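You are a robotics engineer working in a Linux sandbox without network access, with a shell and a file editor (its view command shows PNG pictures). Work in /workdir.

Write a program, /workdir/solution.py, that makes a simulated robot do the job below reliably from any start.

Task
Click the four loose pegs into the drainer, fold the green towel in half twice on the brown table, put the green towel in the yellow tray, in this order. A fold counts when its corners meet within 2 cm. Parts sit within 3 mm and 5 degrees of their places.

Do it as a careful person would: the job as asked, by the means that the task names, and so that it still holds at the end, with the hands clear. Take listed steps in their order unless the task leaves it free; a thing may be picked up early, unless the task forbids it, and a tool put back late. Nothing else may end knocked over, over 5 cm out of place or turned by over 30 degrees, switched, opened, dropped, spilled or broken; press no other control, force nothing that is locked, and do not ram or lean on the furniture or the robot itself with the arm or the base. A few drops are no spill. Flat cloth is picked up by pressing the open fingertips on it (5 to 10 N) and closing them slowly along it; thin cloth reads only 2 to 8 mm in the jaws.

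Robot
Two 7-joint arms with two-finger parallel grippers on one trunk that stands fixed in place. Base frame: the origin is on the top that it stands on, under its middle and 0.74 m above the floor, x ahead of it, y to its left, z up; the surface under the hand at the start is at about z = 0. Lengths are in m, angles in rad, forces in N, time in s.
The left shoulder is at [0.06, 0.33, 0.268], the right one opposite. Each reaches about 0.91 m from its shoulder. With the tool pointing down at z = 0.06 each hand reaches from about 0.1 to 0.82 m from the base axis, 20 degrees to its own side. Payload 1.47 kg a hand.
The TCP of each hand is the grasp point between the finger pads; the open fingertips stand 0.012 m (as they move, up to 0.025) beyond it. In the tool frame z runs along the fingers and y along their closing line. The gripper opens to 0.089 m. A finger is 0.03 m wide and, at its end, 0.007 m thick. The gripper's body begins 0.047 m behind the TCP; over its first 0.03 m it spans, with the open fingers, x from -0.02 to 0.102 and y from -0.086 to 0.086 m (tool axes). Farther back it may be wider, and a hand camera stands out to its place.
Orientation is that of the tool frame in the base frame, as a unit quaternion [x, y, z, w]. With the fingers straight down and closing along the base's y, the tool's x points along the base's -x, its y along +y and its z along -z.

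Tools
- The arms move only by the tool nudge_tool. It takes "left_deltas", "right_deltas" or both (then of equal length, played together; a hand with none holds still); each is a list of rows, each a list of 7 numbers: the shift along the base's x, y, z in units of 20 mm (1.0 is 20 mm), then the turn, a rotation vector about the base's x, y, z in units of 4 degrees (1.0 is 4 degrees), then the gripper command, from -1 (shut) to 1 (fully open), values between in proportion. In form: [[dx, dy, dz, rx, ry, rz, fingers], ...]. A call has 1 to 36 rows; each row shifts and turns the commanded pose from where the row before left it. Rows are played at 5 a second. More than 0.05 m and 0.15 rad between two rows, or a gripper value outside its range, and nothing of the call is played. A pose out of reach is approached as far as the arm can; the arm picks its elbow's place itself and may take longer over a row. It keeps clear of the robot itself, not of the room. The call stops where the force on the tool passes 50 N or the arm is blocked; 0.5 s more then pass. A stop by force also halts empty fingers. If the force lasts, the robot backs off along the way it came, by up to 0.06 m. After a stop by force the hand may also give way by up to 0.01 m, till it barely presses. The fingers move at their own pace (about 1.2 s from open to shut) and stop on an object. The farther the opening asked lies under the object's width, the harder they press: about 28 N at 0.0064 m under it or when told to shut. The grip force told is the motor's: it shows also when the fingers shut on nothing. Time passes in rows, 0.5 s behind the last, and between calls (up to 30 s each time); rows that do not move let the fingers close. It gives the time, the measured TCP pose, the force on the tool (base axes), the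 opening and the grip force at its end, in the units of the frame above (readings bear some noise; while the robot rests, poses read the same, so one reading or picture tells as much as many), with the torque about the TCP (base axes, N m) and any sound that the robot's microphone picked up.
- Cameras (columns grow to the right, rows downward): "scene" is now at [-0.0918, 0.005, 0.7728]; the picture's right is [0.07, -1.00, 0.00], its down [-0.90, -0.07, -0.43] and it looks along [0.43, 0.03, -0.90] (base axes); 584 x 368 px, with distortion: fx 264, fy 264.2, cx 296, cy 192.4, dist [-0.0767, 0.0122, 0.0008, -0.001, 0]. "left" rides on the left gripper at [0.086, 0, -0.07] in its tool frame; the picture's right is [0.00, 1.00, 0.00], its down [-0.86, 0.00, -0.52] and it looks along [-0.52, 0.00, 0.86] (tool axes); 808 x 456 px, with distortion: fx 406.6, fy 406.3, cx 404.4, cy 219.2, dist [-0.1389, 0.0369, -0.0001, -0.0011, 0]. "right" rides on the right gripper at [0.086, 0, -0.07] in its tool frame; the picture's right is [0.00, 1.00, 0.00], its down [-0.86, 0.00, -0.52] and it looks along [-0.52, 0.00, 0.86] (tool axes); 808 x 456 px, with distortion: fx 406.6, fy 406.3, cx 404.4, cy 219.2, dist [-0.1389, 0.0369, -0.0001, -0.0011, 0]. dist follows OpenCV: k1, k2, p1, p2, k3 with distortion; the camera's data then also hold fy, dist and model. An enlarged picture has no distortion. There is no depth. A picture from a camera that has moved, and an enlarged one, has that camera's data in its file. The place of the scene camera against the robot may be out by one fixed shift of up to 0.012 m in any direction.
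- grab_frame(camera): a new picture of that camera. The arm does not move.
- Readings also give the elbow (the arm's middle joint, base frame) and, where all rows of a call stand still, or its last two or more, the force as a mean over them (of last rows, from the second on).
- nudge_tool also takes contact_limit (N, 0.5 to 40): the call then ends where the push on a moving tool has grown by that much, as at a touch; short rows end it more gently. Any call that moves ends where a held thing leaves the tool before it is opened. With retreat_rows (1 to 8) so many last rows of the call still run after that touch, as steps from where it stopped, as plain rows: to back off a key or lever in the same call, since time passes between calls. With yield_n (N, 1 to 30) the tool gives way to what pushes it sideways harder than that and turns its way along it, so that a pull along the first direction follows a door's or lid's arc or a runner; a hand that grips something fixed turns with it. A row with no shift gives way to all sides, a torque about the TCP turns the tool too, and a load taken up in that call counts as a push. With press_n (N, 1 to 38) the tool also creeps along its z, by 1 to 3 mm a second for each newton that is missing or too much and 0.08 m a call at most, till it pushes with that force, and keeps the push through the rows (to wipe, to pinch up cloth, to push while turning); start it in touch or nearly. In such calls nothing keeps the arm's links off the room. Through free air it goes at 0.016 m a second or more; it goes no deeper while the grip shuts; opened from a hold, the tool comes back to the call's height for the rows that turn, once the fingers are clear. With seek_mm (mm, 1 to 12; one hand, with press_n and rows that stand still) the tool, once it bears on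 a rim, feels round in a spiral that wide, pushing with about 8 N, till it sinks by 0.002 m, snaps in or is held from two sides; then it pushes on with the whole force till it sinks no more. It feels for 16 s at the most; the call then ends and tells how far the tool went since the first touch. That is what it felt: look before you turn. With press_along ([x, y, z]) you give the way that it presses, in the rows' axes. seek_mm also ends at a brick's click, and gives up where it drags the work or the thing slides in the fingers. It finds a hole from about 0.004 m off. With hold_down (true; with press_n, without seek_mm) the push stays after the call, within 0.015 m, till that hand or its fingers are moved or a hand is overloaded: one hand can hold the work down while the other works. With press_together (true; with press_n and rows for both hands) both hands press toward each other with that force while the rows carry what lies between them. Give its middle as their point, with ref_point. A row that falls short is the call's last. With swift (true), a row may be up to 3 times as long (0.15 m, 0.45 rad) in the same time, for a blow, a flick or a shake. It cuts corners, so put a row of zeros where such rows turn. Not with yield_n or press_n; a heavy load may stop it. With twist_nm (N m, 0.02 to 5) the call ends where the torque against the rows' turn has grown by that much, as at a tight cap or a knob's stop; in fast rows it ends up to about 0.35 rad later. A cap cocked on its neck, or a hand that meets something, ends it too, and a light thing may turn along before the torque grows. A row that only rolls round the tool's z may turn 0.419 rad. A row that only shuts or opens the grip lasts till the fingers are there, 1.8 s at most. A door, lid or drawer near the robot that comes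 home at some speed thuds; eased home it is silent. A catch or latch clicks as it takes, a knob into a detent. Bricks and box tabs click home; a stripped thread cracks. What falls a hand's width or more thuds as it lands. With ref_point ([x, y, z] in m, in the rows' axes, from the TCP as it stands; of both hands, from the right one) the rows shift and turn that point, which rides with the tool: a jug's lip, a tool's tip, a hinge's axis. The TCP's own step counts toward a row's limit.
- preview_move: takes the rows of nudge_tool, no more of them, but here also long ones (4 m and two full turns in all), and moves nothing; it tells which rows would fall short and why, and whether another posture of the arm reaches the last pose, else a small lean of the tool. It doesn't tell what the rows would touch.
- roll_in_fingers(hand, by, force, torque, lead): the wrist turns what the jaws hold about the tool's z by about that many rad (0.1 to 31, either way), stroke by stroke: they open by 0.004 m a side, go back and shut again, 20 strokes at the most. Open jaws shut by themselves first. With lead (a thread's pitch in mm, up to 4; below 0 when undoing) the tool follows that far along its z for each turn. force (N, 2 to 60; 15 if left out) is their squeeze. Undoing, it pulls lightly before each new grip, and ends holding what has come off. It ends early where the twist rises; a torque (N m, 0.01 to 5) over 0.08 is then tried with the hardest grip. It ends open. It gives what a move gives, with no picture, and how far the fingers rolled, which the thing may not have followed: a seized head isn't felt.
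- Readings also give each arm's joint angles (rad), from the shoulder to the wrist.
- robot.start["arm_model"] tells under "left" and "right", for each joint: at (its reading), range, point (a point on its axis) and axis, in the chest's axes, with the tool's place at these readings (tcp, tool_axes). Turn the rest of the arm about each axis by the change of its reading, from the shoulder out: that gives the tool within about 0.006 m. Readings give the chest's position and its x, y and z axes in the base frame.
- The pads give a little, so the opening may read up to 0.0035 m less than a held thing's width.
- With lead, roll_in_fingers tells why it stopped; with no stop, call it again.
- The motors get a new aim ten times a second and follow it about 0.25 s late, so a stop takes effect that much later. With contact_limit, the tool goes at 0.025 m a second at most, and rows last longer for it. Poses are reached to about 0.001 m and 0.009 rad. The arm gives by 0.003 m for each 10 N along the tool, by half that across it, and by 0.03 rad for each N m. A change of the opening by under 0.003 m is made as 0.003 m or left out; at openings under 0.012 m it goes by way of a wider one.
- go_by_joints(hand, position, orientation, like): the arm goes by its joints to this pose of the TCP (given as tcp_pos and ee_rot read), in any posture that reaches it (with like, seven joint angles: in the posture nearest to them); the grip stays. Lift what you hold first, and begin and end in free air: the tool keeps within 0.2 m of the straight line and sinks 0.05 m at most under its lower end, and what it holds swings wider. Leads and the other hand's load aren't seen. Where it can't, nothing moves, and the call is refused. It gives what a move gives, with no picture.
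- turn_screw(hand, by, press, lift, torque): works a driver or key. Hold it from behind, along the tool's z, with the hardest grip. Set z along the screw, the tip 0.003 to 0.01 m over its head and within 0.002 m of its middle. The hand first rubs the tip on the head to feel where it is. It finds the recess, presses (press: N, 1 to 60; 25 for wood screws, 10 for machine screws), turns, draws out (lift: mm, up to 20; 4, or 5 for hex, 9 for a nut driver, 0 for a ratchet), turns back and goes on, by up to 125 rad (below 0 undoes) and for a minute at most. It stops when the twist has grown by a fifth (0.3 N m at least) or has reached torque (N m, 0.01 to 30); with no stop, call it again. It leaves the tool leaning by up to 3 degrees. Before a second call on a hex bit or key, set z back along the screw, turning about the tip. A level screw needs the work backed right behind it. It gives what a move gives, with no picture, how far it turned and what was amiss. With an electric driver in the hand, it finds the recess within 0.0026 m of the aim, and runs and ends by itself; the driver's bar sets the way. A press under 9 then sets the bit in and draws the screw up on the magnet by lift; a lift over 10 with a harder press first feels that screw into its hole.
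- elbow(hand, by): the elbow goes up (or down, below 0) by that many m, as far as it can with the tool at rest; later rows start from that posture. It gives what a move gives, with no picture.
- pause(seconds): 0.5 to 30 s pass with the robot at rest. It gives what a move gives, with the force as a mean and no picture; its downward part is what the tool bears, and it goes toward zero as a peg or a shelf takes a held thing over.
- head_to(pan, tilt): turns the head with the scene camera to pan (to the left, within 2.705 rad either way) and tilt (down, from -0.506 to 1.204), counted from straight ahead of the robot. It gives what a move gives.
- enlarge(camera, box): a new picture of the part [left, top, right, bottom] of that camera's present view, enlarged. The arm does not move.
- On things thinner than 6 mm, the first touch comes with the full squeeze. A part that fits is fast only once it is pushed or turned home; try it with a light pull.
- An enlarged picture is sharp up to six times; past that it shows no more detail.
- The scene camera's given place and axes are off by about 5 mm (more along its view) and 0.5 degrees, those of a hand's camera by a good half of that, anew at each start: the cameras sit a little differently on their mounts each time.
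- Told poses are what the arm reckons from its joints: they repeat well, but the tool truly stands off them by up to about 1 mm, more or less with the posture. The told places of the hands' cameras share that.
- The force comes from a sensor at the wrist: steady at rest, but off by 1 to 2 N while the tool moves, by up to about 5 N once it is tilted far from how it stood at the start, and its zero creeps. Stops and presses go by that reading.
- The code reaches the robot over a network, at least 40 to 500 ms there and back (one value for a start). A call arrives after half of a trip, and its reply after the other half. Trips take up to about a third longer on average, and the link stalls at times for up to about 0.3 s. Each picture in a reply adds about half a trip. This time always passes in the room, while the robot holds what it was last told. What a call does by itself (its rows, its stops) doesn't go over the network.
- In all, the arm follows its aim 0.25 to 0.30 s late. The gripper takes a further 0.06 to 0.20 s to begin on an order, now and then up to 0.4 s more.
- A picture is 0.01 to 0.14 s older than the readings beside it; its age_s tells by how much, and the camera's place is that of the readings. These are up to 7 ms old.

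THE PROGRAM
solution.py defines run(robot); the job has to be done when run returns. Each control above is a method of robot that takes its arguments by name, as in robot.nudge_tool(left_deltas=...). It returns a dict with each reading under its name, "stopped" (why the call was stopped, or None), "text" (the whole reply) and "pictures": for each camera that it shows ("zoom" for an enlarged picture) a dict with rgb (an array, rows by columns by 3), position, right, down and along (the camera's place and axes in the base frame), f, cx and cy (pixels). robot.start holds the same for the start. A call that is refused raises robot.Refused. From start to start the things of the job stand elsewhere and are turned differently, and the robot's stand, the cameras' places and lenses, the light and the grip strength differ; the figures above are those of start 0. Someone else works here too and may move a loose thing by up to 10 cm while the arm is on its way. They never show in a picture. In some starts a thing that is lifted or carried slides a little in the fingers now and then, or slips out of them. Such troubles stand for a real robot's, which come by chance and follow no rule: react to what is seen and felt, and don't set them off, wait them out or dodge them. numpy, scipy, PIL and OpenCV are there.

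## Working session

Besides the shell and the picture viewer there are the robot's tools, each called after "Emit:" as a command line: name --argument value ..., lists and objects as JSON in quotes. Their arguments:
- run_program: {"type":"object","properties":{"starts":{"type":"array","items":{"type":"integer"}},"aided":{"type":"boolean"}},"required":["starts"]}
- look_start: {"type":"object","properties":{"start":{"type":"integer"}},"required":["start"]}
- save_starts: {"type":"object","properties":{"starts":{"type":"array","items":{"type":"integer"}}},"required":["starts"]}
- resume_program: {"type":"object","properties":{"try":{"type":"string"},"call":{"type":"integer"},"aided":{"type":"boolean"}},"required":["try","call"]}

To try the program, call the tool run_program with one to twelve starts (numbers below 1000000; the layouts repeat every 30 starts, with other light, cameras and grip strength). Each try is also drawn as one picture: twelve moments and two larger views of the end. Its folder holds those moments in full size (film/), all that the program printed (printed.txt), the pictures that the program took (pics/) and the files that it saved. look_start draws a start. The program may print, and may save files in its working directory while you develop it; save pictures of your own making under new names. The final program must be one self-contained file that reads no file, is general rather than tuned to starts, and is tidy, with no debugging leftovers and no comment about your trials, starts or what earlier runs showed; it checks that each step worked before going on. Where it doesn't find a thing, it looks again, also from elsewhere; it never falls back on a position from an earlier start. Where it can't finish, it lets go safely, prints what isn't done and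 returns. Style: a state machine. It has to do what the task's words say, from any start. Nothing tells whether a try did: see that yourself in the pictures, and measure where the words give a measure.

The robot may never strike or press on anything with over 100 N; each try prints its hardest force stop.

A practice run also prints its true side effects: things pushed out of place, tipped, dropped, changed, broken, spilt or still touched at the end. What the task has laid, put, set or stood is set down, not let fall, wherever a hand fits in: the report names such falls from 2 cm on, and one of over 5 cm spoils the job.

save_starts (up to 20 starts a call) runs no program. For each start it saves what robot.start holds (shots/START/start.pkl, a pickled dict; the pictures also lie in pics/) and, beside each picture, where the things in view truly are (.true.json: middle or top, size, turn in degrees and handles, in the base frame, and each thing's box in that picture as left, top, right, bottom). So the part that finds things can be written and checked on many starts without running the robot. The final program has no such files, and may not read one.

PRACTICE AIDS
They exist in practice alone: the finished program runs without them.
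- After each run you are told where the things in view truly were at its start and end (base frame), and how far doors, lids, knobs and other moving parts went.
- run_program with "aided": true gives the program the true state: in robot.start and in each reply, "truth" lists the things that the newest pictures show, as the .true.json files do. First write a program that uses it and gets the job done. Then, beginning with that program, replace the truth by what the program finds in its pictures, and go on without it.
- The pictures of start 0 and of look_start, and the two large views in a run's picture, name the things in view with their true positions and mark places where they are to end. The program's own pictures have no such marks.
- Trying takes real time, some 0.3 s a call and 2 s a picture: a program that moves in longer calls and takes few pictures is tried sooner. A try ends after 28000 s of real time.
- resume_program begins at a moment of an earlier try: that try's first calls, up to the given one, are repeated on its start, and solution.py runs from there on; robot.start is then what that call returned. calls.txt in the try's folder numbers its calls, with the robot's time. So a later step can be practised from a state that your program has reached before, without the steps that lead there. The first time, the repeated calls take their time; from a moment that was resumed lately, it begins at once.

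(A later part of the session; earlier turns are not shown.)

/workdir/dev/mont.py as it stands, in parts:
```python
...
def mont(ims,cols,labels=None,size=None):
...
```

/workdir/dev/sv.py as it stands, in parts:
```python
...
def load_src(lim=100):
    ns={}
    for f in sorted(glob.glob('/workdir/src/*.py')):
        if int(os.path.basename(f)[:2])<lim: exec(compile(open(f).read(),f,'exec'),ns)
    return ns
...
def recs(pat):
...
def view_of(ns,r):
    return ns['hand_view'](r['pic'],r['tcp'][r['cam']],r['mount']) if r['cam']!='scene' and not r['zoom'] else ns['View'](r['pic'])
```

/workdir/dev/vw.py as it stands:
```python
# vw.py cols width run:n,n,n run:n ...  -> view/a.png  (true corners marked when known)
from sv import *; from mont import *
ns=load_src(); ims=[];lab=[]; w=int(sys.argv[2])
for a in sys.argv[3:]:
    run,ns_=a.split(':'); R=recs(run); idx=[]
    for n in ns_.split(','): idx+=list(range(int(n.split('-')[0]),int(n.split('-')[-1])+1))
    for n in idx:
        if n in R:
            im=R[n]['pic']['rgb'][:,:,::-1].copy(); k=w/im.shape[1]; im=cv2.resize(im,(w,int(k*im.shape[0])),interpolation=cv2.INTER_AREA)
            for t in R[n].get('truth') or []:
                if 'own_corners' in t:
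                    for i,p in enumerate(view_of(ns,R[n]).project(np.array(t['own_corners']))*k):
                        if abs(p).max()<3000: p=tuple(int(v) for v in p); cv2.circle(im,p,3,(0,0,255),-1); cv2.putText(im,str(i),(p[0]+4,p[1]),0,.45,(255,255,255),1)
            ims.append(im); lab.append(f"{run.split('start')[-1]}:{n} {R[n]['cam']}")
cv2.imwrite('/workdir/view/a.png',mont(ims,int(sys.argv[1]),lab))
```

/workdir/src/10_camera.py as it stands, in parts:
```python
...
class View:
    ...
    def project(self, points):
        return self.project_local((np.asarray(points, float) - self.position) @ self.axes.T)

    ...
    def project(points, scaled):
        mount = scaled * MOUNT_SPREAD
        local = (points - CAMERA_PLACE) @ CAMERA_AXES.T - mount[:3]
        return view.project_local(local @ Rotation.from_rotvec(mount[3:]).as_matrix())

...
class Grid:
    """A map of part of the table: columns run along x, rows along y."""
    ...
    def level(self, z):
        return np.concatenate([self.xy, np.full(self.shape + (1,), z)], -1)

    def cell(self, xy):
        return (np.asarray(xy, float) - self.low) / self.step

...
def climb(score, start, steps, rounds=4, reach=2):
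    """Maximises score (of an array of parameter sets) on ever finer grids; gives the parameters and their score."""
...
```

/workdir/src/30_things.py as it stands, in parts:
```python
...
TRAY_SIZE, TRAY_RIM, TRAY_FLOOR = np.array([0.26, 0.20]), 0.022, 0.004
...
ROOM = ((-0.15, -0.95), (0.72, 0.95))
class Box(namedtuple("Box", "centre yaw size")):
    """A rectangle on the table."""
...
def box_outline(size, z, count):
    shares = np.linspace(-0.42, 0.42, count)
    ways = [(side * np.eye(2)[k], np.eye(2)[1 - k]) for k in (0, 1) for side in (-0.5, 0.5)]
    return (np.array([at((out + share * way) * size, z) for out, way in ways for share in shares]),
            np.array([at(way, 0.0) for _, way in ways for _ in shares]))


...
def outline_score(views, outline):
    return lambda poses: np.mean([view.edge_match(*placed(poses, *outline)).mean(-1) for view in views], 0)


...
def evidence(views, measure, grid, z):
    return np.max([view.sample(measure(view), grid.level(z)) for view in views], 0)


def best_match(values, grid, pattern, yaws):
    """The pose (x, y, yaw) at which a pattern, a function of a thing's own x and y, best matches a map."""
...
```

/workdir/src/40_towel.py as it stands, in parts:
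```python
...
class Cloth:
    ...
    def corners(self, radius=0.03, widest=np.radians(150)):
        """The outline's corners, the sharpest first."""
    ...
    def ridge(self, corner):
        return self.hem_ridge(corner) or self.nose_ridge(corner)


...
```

```bash
cd /workdir/dev; cat > t_seg.py <<'E'
# t_seg.py cols run:n,n ... : outline + corners/ridges on the top view
from sv import *; from mont import *; import re
ns=load_src(); ims=[];lab=[]
for a in sys.argv[2:]:
    run,n_=a.split(':'); R=recs(run)
    for n in map(int,n_.split(',')):
        r=R[n]; v=view_of(ns,r); C=np.array([t for t in r['truth'] if 'own_corners' in t][0]['own_corners']); c=(C[:,:2].min(0)+C[:,:2].max(0))/2
        low=C[C[:,2]<.03]; c=low[:,:2].mean(0) if len(low) else c
        cl=ns['Cloth'](v,c-.2,c+.2,.001); px=v.project(cl.grid.level(.002)).astype(np.float32)
        im=cv2.remap(r['pic']['rgb'][:,:,::-1].copy(),px[...,0],px[...,1],cv2.INTER_LINEAR)
        cv2.polylines(im,[cl.cells],True,(255,0,255),1)
        for k in cl.corners():
            g=cl.ridge(k); P=lambda xy:tuple(int(x) for x in cl.grid.cell(xy))
            cv2.circle(im,P(k.tip),3,(0,255,255),1); cv2.arrowedLine(im,P(g.xy),P(g.xy+.025*ns['direction'](g.az)),(255,0,0) if g.on_hem else (0,0,0),1)
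        for p in low: cv2.circle(im,P(p[:2]),2,(0,0,255),-1)
        ims.append(im.transpose(1,0,2)[::-1,::-1].copy()); lab.append(f"{run[-3:]}:{n}")
cv2.imwrite('/workdir/view/a.png',mont(ims,int(sys.argv[1]),lab))
E
python t_seg.py 4 063_start221:27,29,34,36,42,49,53,63; python - <<'E'
import sys; sys.path.insert(0,'/workdir/dev')
from sv import *; import numpy as np, cv2
R=recs('063_start221'); im=R[49]['pic']['rgb']; cv2.imwrite('/workdir/view/b.png',cv2.resize(np.vstack([R[k]['pic']['rgb'][:300,150:700] for k in (49,63)])[:,:,::-1],None,fx=2,fy=2,interpolation=cv2.INTER_NEAREST))
E
```

```text
(no output)
```

View /workdir/view/a.png

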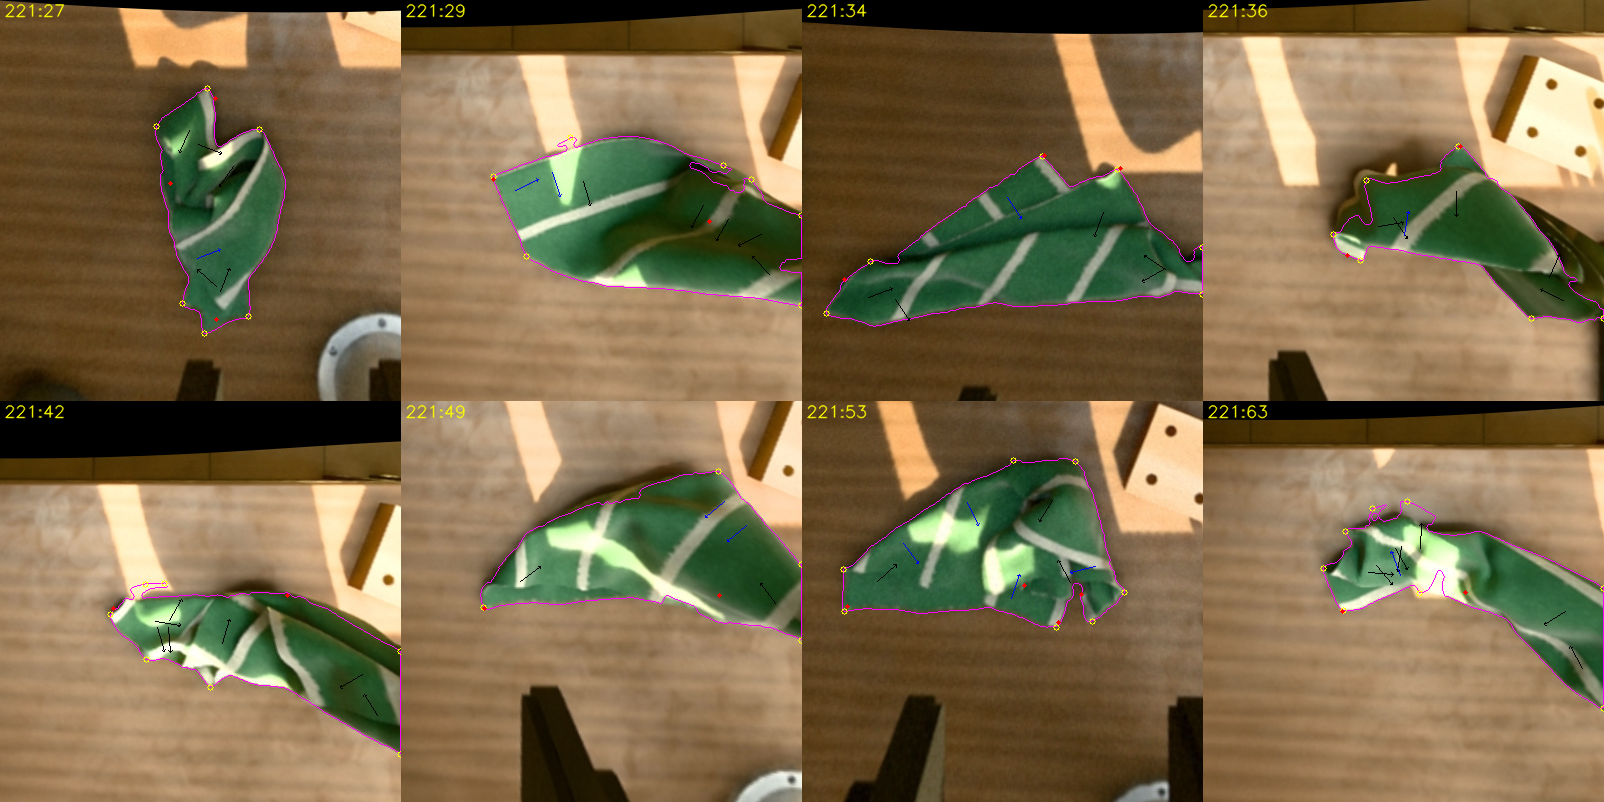

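```bash
cd /workdir; grep -h " stripe " runs/05[01]*/log.txt runs/063*/log.txt | awk '{print $8,$10,$12}' | xargs -n12; grep -h "nipped" runs/063*/log.txt | cut -d' ' -f5- | sed 's/(\[.*//' | awk '{w=$NF; gsub(/[()]/,"",w); if (w>0.0031) print}' | head -40
```

```text
0.1125 0.038 0.1305 0.234 0.1395 0.21 0.141 0.226 0.1305 0.222 0.131 0.222
0.13 0.212 0.1295 0.21 0.132 0.224 0.1445 0.158 0.1405 0.154 0.1305 0.22
0.1305 0.22 0.139 0.218 0.1385 0.184 nan 0.14 0.1405 0.204 0.128 0.194
0.143 0.226 0.01646 0.139 0.222 -0.01727 0.1335 0.196 0.001539 0.1335 0.212 0.0178
0.1415 0.224 0.0005343 0.1405 0.222 0.003589 0.14 0.222 -0.008746 0.1385 0.22 0.01483
0.13 0.224 -0.001683 0.13 0.224 0.003802 nan 0.188 -0.02314 nan 0.216 0.03178
0.1305 0.224 -0.02083 nan 0.222 0.02973 0.142 0.224 0.01366 0.138 0.218 -0.006433
0.142 0.192 0.0002156 0.1425 0.224 0.01382 0.131 0.224 -0.006961 0.1295 0.222 0.006419
0.131 0.222 -0.002108 0.1295 0.22 0.003266 0.141 0.224 0.01867 0.14 0.222 -0.01141
0.1305 0.22 -0.002019 0.1335 0.228 0.009213 0.122 0.162 -0.004954 nan 0.216 0.03142
0.1305 0.164 -0.004941 0.1425 0.22 0.02738 0.1305 0.224 -0.000259 0.131 0.224 0.01087
0.141 0.224 0.003923 0.14 0.222 0.00506 0.1415 0.226 0.004029 0.1395 0.218 0.002057
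nan 0.186 -7.568e-07 0.142 0.218 0.008472 0.1325 0.22 0.003575 0.1325 0.202 0.002906
0.128 0.216 0.003401 0.1335 0.208 0.005069 0.1395 0.22 -1.874e-05 0.139 0.22 0.006011
0.1305 0.194 0.003677 0.1315 0.214 0.004954 0.141 0.222 0.0008745 0.14 0.224 0.002059
(left) (0.028 0.0239 0.0067) w (0.0067) 
(right) (0.0284 0.0092 0.0088 0.0083 0.0083) w (0.0083) 
(right) (0.0283 0.0204 0.0095 0.0095 0.0095) w (0.0095) 
(right) (0.0269 0.0068 0.006) w (0.0032) 
(left) (0.0251 0.0092 0.0071) w (0.0071) 
(left) (0.0282 0.0083 0.0064) w (0.0064) 
(right) (0.0253 0.0067 0.0061) w (0.0035) 
(right) (0.0255 0.0072 0.0061) w (0.0035) 
(right) (0.0274 0.0064 0.0056) w (0.004) 
(right) (0.0267 0.0084 0.0073) w (0.0073) 
(left) (0.0278 0.0109 0.0095 0.0063) w (0.0063) 
(left) (0.0299 0.0245 0.0105 0.0063) w (0.0063) 
(left) (0.0266 0.0049 0.0046) w (0.0032) 
(left) (0.0295 0.0066 0.0056) w (0.0056) 
(right) (0.0258 0.0164 0.0053) w (0.0032) 
(right) (0.0279 0.0067 0.0061) w (0.0061) 
(left) (0.0256 0.0048 0.0048) w (0.0035) 
(left) (0.0249 0.024 0.0061) w (0.0061) 
(right) (0.0282 0.0067 0.0051) w (0.0051) 
(left) (0.0257 0.0317 0.0115 0.0115 0.0115) w (0.0115) 
(right) (0.0278 0.0112 0.0099 0.0058) w (0.0035) 
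(left) (0.0272 0.0071 0.0053) w (0.0053) 
(left) (0.0255 0.0122 0.0122 0.0122 0.0122) w (0.0122) 
(right) (0.0329 0.0095 0.0044) w (0.0044) 
(right) (0.029 0.0103 0.0092 0.0069) w (0.0053) 
(left right) (0.0256 0.0264 0.0028 0.0069 0.0032 0.0071) w (0.0023 0.0032) 
(right) (0.0267 0.012 0.012 0.012 0.012) w (0.012) 
(right) (0.0277 0.0092 0.008 0.0069) w (0.0032) 
(right) (0.028 0.0136 0.0128 0.0064) w (0.0036) 
(right) (0.0259 0.0087 0.0144 0.0063) w (0.0036) 
```

```bash
cd /workdir/dev; grep "corner\|nipped\|stretch" ../runs/063_start221/log.txt | cut -c1-150 | head -24; python vw.py 4 470 063_start221:28,31,32,43,44,48,56,58,64,65,66,68
```

```text
c129 t177 v28 corner right ([0.349,-0.1625] 2.744 1.699) ([0.3047,-0.1544] 2.96 False) true#0 18mm z0.001
c135 t192 v28 nipped (right) (0.0279 0.0067 0.0061) w (0.0061) ([0.3045,-0.1534,0.0293])
c143 t216 v30 corner left ([0.388,-0.0185] -1.998 1.625) ([0.3928,-0.0746] -2.768 True) true#2 3mm z0.001
c149 t227 v30 nipped (left) (0.0254 0.0061 0.0038) w (0.0026) ([0.3927,-0.0751,0.0262])
c152 t235 v30 stretch 0.338 (0.0026 0.0058) {left:True right:True} {left:True right:False}
c170 t266 v35 corner right ([0.3793,-0.0347] 2.974 1.847) ([0.3379,0.001] -2.563 True) true#3 2mm z0.001
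c176 t276 v35 nipped (right) (0.0268 0.0051 0.0045) w (0.0026) ([0.3379,0.0015,0.0277])
c202 t326 v41 corner right ([0.3248,-0.3095] 1.165 1.551) ([0.34,-0.2671] 1.226 False) true#2 72mm z0.005
c208 t335 v41 nipped (right) (0.0279 0.0243 0.0061) w (0.0026) ([0.3433,-0.2661,0.032])
c216 t354 v43 corner left ([0.387,-0.0535] -1.805 1.57) ([0.3743,-0.0967] -1.856 False) true#0 5mm z0.001
c222 t365 v43 nipped (left) (0.0256 0.0048 0.0048) w (0.0035) ([0.3756,-0.0983,0.0266])
c225 t372 v43 stretch 0.3191 (0.0035 0.0019) {left:False right:True} {left:False right:False}
c239 t396 v47 corner right ([0.3543,0.001] 3.083 2.011) ([0.3097,0.0323] -2.371 True) true#1 6mm z0.013
c245 t408 v47 nipped (right) (0.0267 0.007 0.007) w (0.0026) ([0.3096,0.0337,0.0274])
c249 t414 v48 corner left None None 
c277 t471 v54 corner left None None 
c282 t480 v55 corner left ([0.3368,-0.0162] -2.076 2.122) ([0.3588,-0.0782] -2.509 True) true#2 48mm z0.007
c289 t492 v55 nipped (left) (0.0263 0.0102 0.0083 0.007) w (0) ([0.3584,-0.0782,0.0561])
c292 t495 v56 corner left ([0.3418,-0.0122] -2.208 1.982) ([0.3601,-0.0767] -2.541 True) true#2 47mm z0.008
c298 t509 v56 nipped (left) (0.0249 0.024 0.0061) w (0.0061) ([0.3611,-0.0788,0.0323])
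c323 t558 v62 corner right ([0.4065,0.029] 2.127 1.716) ([0.3558,0.0566] 1.353 True) true#1 11mm z0.001
c329 t572 v62 nipped (right) (0.0282 0.0067 0.0051) w (0.0051) ([0.3566,0.0587,0.0291])
c337 t590 v64 corner left ([0.399,0.0155] -1.713 1.695) ([0.3931,-0.0291] -1.702 False) true#3 53mm z0.001
c344 t602 v64 nipped (left) (0.0277 0.0096 0.0083 0.007) w (0) ([0.393,-0.0294,0.0557])
```

View /workdir/view/a.png

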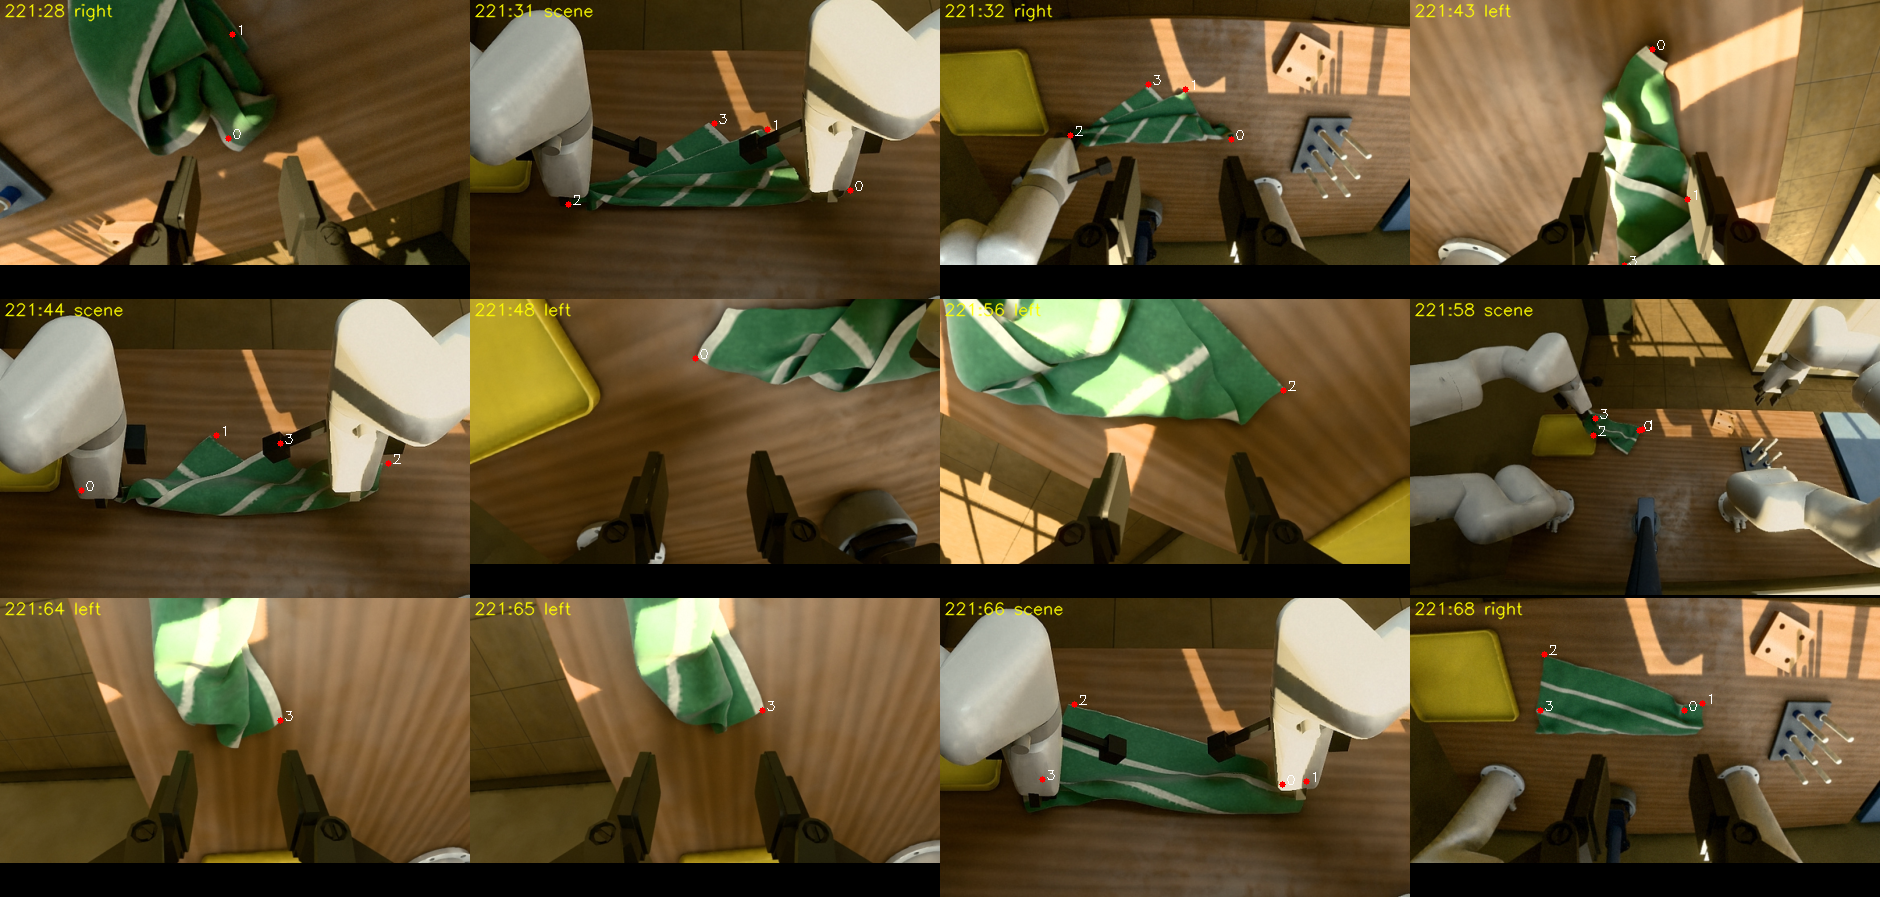

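```bash
cd /workdir/dev; cat > t_w.py <<'E'
from sv import *; import re, numpy as np
ns=load_src(); np.set_printoptions(precision=0,suppress=True,linewidth=200)
for run,n,k in (('211',60,61),('217',66,0),('224',50,51),('225',54,55),('228',55,56),('231',43,44),('239',57,58)):
    R=recs('063_start'+run); r=R[n]; v=view_of(ns,r); C=np.array([t for t in r['truth'] if 'own_corners' in t][0]['own_corners']); c=np.array([.36,C[:,1].mean()])
    for m in (n,k):
        if not m: continue
        cl=ns['Cloth'](view_of(ns,R[m]),c-.25,c+.25,.001)
        ys=np.linspace(C[:,1].min()+.02,C[:,1].max()-.02,9); rows=np.round(cl.grid.cell(np.c_[ys*0,ys])[:,1]).astype(int)
        print(run,m,'tcp',r['tcp'][r['cam']]*1000,'w',cl.mask[rows].sum(1),'d',(C[0]-C[1])*1000,(C[3]-C[2])*1000, 'y0',C[0,1])
E
python t_w.py
```

```text
211 60 tcp [470. 304. 400.] w [145 147 147 146 143 142 145 149 136] d [  6.  34. -28.] [-6.  7. -2.] y0 0.396
211 61 tcp [470. 304. 400.] w [ 30  99 149 149 146 145 137 162 138] d [  6.  34. -28.] [-6.  7. -2.] y0 0.396
217 66 tcp [471. 150. 400.] w [147 147 147 151 158 149 152 148 148] d [-6. -4.  0.] [-7.  6. -4.] y0 -0.128
224 50 tcp [448. 400. 400.] w [146 145 145 147 145 145 147 149 147] d [ 2. -1. 11.] [10.  0.  3.] y0 0.124
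224 51 tcp [448. 400. 400.] w [ 58 128 146 149 148 149 138 157 158] d [ 2. -1. 11.] [10.  0.  3.] y0 0.124
225 54 tcp [ 470. -369.  400.] w [151 153 149 147 146 148 146 145 146] d [ 7. -7.  7.] [7. 0. 7.] y0 -0.459
225 55 tcp [ 470. -369.  400.] w [160 163 153 150 147 148 148 132  65] d [ 7. -7.  7.] [7. 0. 7.] y0 -0.459
228 55 tcp [471.  90. 400.] w [152 148 146 147 150 151 154 156 178] d [-153.    3.    0.] [-171.  -23.   13.] y0 -0.183
228 56 tcp [471.  90. 400.] w [ 54 128 149 151 151 152 142 162 179] d [-153.    3.    0.] [-171.  -23.   13.] y0 -0.183
231 43 tcp [471. 170. 401.] w [146 144 143 143 144 143 143 148 145] d [ 5. -7.  0.] [ 6. -5. 17.] y0 -0.109
231 44 tcp [471. 170. 401.] w [ 48 115 144 144 146 146 142 153 154] d [ 5. -7.  0.] [ 6. -5. 17.] y0 -0.109
239 57 tcp [ 470. -266.  400.] w [151 152 147 147 147 145 143 145 145] d [ 6. -1.  1.] [ 9. -4.  1.] y0 -0.35
239 58 tcp [ 470. -266.  400.] w [162 163 147 150 150 147 146 113  49] d [ 6. -1.  1.] [ 9. -4.  1.] y0 -0.35
```

```bash
cd /workdir; cut -c1-260 runs/063_start210/log.txt | head -50; grep -h "proud\|seek" runs/063*/log.txt | cut -c1-200
```

```text
c0 t0 v0 state begin 0
c3 t9 v0 state survey 8
c10 t13 v5 state count_sockets 27
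c16 t23 v7 drainer 0.3833 [0.0004,0.0011]
c16 t23 v7 freeness [0.,0.,1.,1.,1.,0.92]
c16 t23 v7 state fetch_peg 38
c19 t26 v8 block 0.5138 4
c22 t29 v9 peg [0.4321,-0.2549] 0.5105 -15
c26 t37 v9 state aim_peg 60
c29 t39 v10 drainer 0.3534 [0.0008,0.]
c32 t43 v11 socket [0.2247,-0.2839] 0.4893 held 0.09225 0
c32 t43 v11 state seat_peg 73
c34 t48 v11 first [0.001,0.0006,0.0065] 
c35 t50 v11 heard snap
c35 t50 v11 press 17 [0.0018,0.0004,0.] snap
c38 t55 v11 state press_peg 92
c43 t62 v12 stopped stopped in row 1 (right hand): the arm was blocked (upper arm on something outside); the commanded pose is now the measured one
c43 t62 v12 SETBACK stopped in row 1 (right hand): the arm was blocked (upper arm on something outside); the commanded pose is now the measured one
c43 t62 v12 state clear_peg_hand 103
c44 t62 v13   TRUTH [[0.373,-0.005,0.001],[0.283,0.02,0.001],[0.146,-0.044,0.001],[0.229,-0.017,0.025]] open 0.19 top 0.06 tcp ([0.4197,0.2803,0.3799] [0.2241,-0.284,0.1508])
c46 t65 v13 stopped stopped in row 3 (right hand): the arm was blocked (upper arm on something outside); the commanded pose is now the measured one
c46 t65 v13 SETBACK stopped in row 3 (right hand): the arm was blocked (upper arm on something outside); the commanded pose is now the measured one
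c46 t65 v13 state clear_peg_hand 108
c47 t65 v14   TRUTH [[0.373,-0.005,0.001],[0.283,0.02,0.001],[0.146,-0.044,0.001],[0.229,-0.017,0.025]] open 0.19 top 0.06 tcp ([0.4198,0.2803,0.3799] [0.2231,-0.2835,0.1697])
c49 t69 v14 state survey 112
c58 t77 v19 state fetch_peg 132
c61 t84 v20 block 0.5721 3
c64 t86 v21 peg [0.4201,-0.185] 0.5497 -15
c68 t95 v21 state aim_peg 152
c71 t97 v22 drainer 0.3175 [0.0008,0.0011]
c73 t100 v22 stopped stopped in row 7 (right hand): the force on the tool passed its limit at 50 N (the readings are from after the stop); the commanded pose is now the measured one
c73 t100 v22 SETBACK stopped in row 7 (right hand): the force on the tool passed its limit at 50 N (the readings are from after the stop); the commanded pose is now the measured one
c73 t100 v22 state clear_peg_hand 162
c74 t100 v23   TRUTH [[0.373,-0.005,0.001],[0.283,0.02,0.001],[0.146,-0.044,0.001],[0.229,-0.017,0.025]] open 0.19 top 0.06 tcp ([0.4198,0.2804,0.3798] [0.2307,-0.2831,0.2135])
c75 t102 v23 state aim_peg 166
c78 t104 v24 drainer 0.3405 [0.,0.0004]
c81 t107 v25 socket [0.2229,-0.2847] 0.2631 held 0.1145 0
c81 t107 v25 state seat_peg 177
c83 t111 v25 first [0.0018,0.0011,0.0034] 
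c84 t114 v25 press 17 [-0.0018,-0.0009,-0.0172] 
c85 t116 v25 press 23 [0.0017,0.0002,-0.0363] 
c88 t121 v25 state press_peg 200
c90 t123 v26 heard thud, thud, thud
c92 t126 v26 stopped stopped in row 6 (right hand): the arm was blocked (upper arm on something outside); the commanded pose is now the measured one
c92 t126 v26 SETBACK stopped in row 6 (right hand): the arm was blocked (upper arm on something outside); the commanded pose is now the measured one
c92 t126 v26 state clear_peg_hand 208
c93 t126 v27   TRUTH [[0.373,-0.005,0.001],[0.283,0.02,0.001],[0.146,-0.044,0.001],[0.229,-0.017,0.025]] open 0.19 top 0.06 tcp ([0.4198,0.2803,0.3798] [0.2237,-0.2846,0.1725])
c95 t130 v27 state survey 213
c104 t138 v32 state fetch_peg 232
c107 t145 v33 block 0.6336 2
c45 t55 v12 proud 0.0002 snap
c45 t65 v12 proud 0.0001 snap
```

```bash
cd /workdir/dev; python vw.py 4 470 063_start225:65,69,70,72 063_start228:83,84,85,86; python - <<'E'
from sv import *; import numpy as np
ns=load_src(); globals().update({k:v for k,v in ns.items() if k[0]!='_'})
R=recs('063_start225')
for n in (69,70):
    v=view_of(ns,R[n]); grid=Grid(*ROOM,.005); y=evidence([v],yellowness,grid,.012)
    def pattern(xy):
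        outside = Box(np.zeros(2), 0.0, TRAY_SIZE).outside(xy)
        return (outside < 0) - 1.0 * ((outside > 0.005) & (outside < 0.03))
    p,s=best_match(y,grid,pattern,np.radians(np.arange(0,180,4))); print(p,s)
    print(climb(outline_score([v], box_outline(TRAY_SIZE, TRAY_RIM, 12)), p, (0.002, 0.002, 0.02), 2, 3), [t for t in R[n]['truth'] if 'tray' in t['name']])
E
```

```text
[ 0.365      -0.545       1.60570291] 0.3937532901763916
(array([ 0.366     , -0.549     ,  1.57570291]), 0.7062410458377899) [{'name': 'yellow tray', 'top': [0.367, -0.548, 0.004], 'size': [0.192, 0.252], 'yaw': -180.0}, {'name': 'yellow tray', 'centre': [0.367, -0.548, 0.011], 'size': [0.2, 0.26, 0.022], 'yaw': 0.0, 'tilt': 0, 'foot_top_z': [0.0, 0.022]}]
[ 0.36       -0.545       1.53588974] 0.3837819993495941
(array([ 0.366     , -0.551     ,  1.57588974]), 0.6886511264340757) [{'name': 'yellow tray', 'top': [0.367, -0.548, 0.004], 'size': [0.192, 0.252], 'yaw': -180.0}, {'name': 'yellow tray', 'centre': [0.367, -0.548, 0.011], 'size': [0.2, 0.26, 0.022], 'yaw': 0.0, 'tilt': 0, 'foot_top_z': [0.0, 0.022]}]
```

View /workdir/view/a.png

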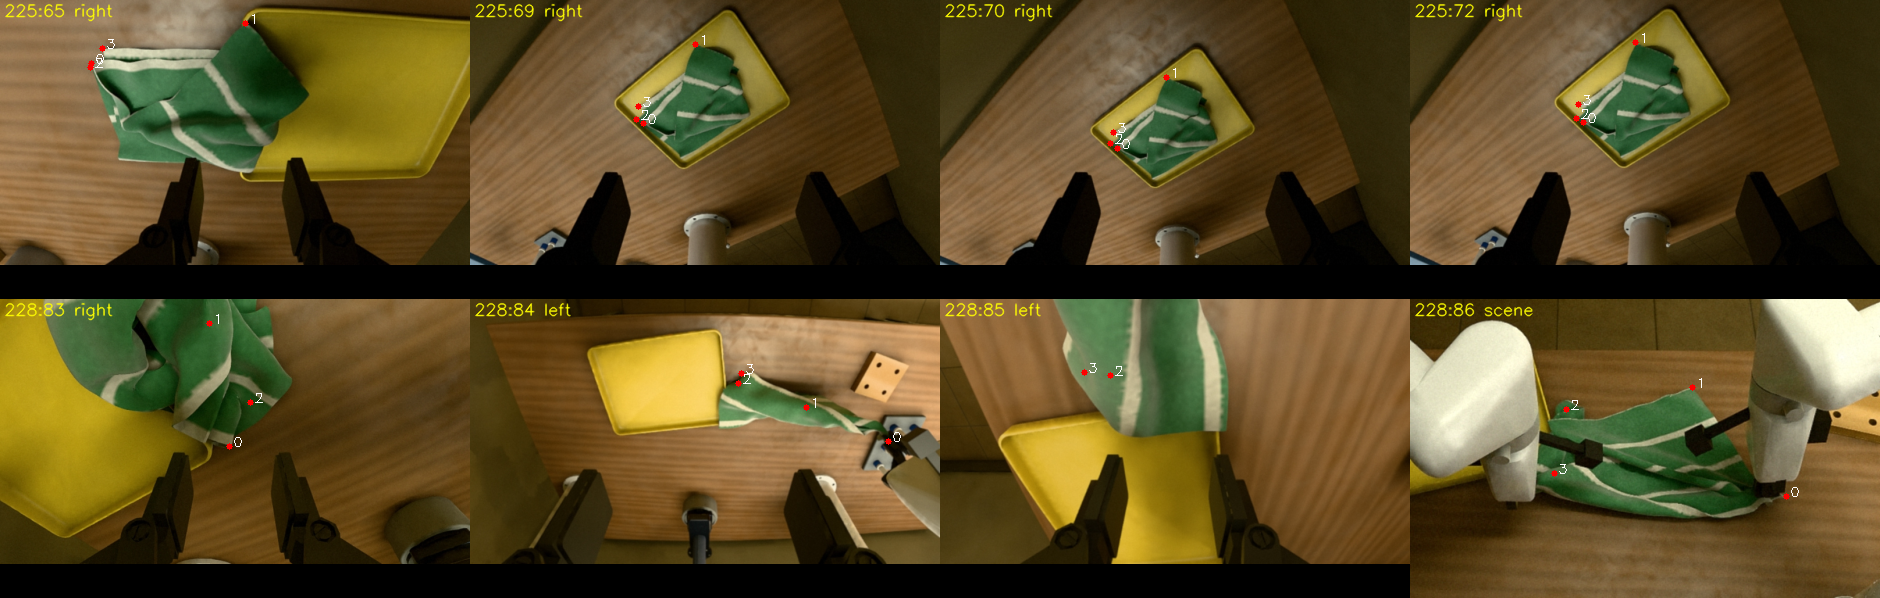

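```bash
cd /workdir; awk '{v=substr($3,2)+0} v>=76 && v<=86' runs/063_start228/log.txt | grep -v TRUTH | cut -c1-200; cd dev; python - <<'E'
from sv import *
R=recs('063_start228')
for n in range(60,90):
    if n in R: print(n,R[n]['cam'],[ (t['centre'],t['yaw']) for t in R[n]['truth'] if 'tray' in t['name'] and 'centre' in t])
E
```

```text
c370 t599 v77 edge ([0.3094,-0.091] 1.222 [0.3798,0.0862]) 0.03788
c373 t602 v78 corner right ([0.3973,-0.0157] -3.104 1.795) ([0.3523,-0.0173] -3.108 False) true#1 4mm z0.008
c380 t617 v78 nipped (right) (0.0267 0.012 0.012 0.012 0.012) w (0.012) ([0.3516,-0.0179,0.0967])
c380 t617 v78 state take_tail 1646
c382 t626 v78 stopped stopped in row 25 (right hand): the held thing left the tool; the commanded pose is now the measured one
c382 t626 v78 SETBACK stopped in row 25 (right hand): the held thing left the tool; the commanded pose is now the measured one
c382 t626 v78 state put_down 1673
c385 t629 v79 state make_room 1678
c385 t629 v79 plan 0.46 -0.08 tray ([0.368,0.281] 1.576 [0.26,0.2]) -> [0.368,0.28]
c389 t634 v80 tray now [0.,0.002] 0.004907
c389 t634 v80 state size_up 1687
c394 t640 v82 edge ([0.4176,0.1359] 1.888 [0.1429,0.0284]) 0.01807
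c397 t645 v83 corner right ([0.2583,0.1428] -0.2694 1.806) ([0.2847,0.107] 0.2687 True) true#0 10mm z0.017
c404 t658 v83 nipped (right) (0.0277 0.0092 0.008 0.0069) w (0.0032) ([0.2847,0.1069,0.0559])
c404 t658 v83 state take_tail 1754
c412 t675 v85 corner left ([0.2805,-0.0295] -0.7972 1.721) ([0.3452,-0.0429] -1.496 True) true#2 113mm z0.001
c418 t686 v85 nipped (left) (0.0486 0.0076 0.0069) w (0.0021) ([0.3458,-0.0426,0.0303])
c418 t686 v85 state open_up 1875
c420 t692 v85 stretch 0.3355 (0.0021 0.0032) {left:True right:True} {left:True right:False}
c423 t699 v86 tilt 4.74
60 right [([0.368, 0.28, 0.011], -180.0)]
61 left [([0.368, 0.28, 0.011], -180.0)]
62 left [([0.368, 0.28, 0.011], -180.0)]
63 left [([0.368, 0.28, 0.011], -180.0)]
64 left []
65 left [([0.368, 0.28, 0.011], -180.0)]
66 scene [([0.368, 0.28, 0.011], -180.0)]
67 left [([0.368, 0.28, 0.011], -180.0)]
68 scene [([0.368, 0.28, 0.011], -180.0)]
69 left [([0.368, 0.28, 0.011], -180.0)]
70 right [([0.368, 0.28, 0.011], -180.0)]
71 right [([0.368, 0.28, 0.011], -180.0)]
72 left []
73 left [([0.368, 0.28, 0.011], -180.0)]
74 scene [([0.368, 0.28, 0.011], -180.0)]
75 right [([0.368, 0.28, 0.011], -180.0)]
76 scene [([0.368, 0.28, 0.011], -180.0)]
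77 right [([0.368, 0.28, 0.011], -180.0)]
78 right [([0.368, 0.28, 0.011], -180.0)]
79 scene [([0.368, 0.28, 0.011], -180.0)]
80 left [([0.368, 0.28, 0.011], -180.0)]
81 scene [([0.368, 0.28, 0.011], -180.0)]
82 left [([0.368, 0.28, 0.011], -180.0)]
83 right [([0.368, 0.28, 0.011], -180.0)]
84 left [([0.377, 0.074, 0.012], -173.0)]
85 left [([0.377, 0.074, 0.012], -173.0)]
86 scene [([0.38, 0.181, 0.011], -165.0)]
87 left [([0.38, 0.181, 0.011], -165.0)]
88 left [([0.232, 0.009, 0.011], 95.0)]
```

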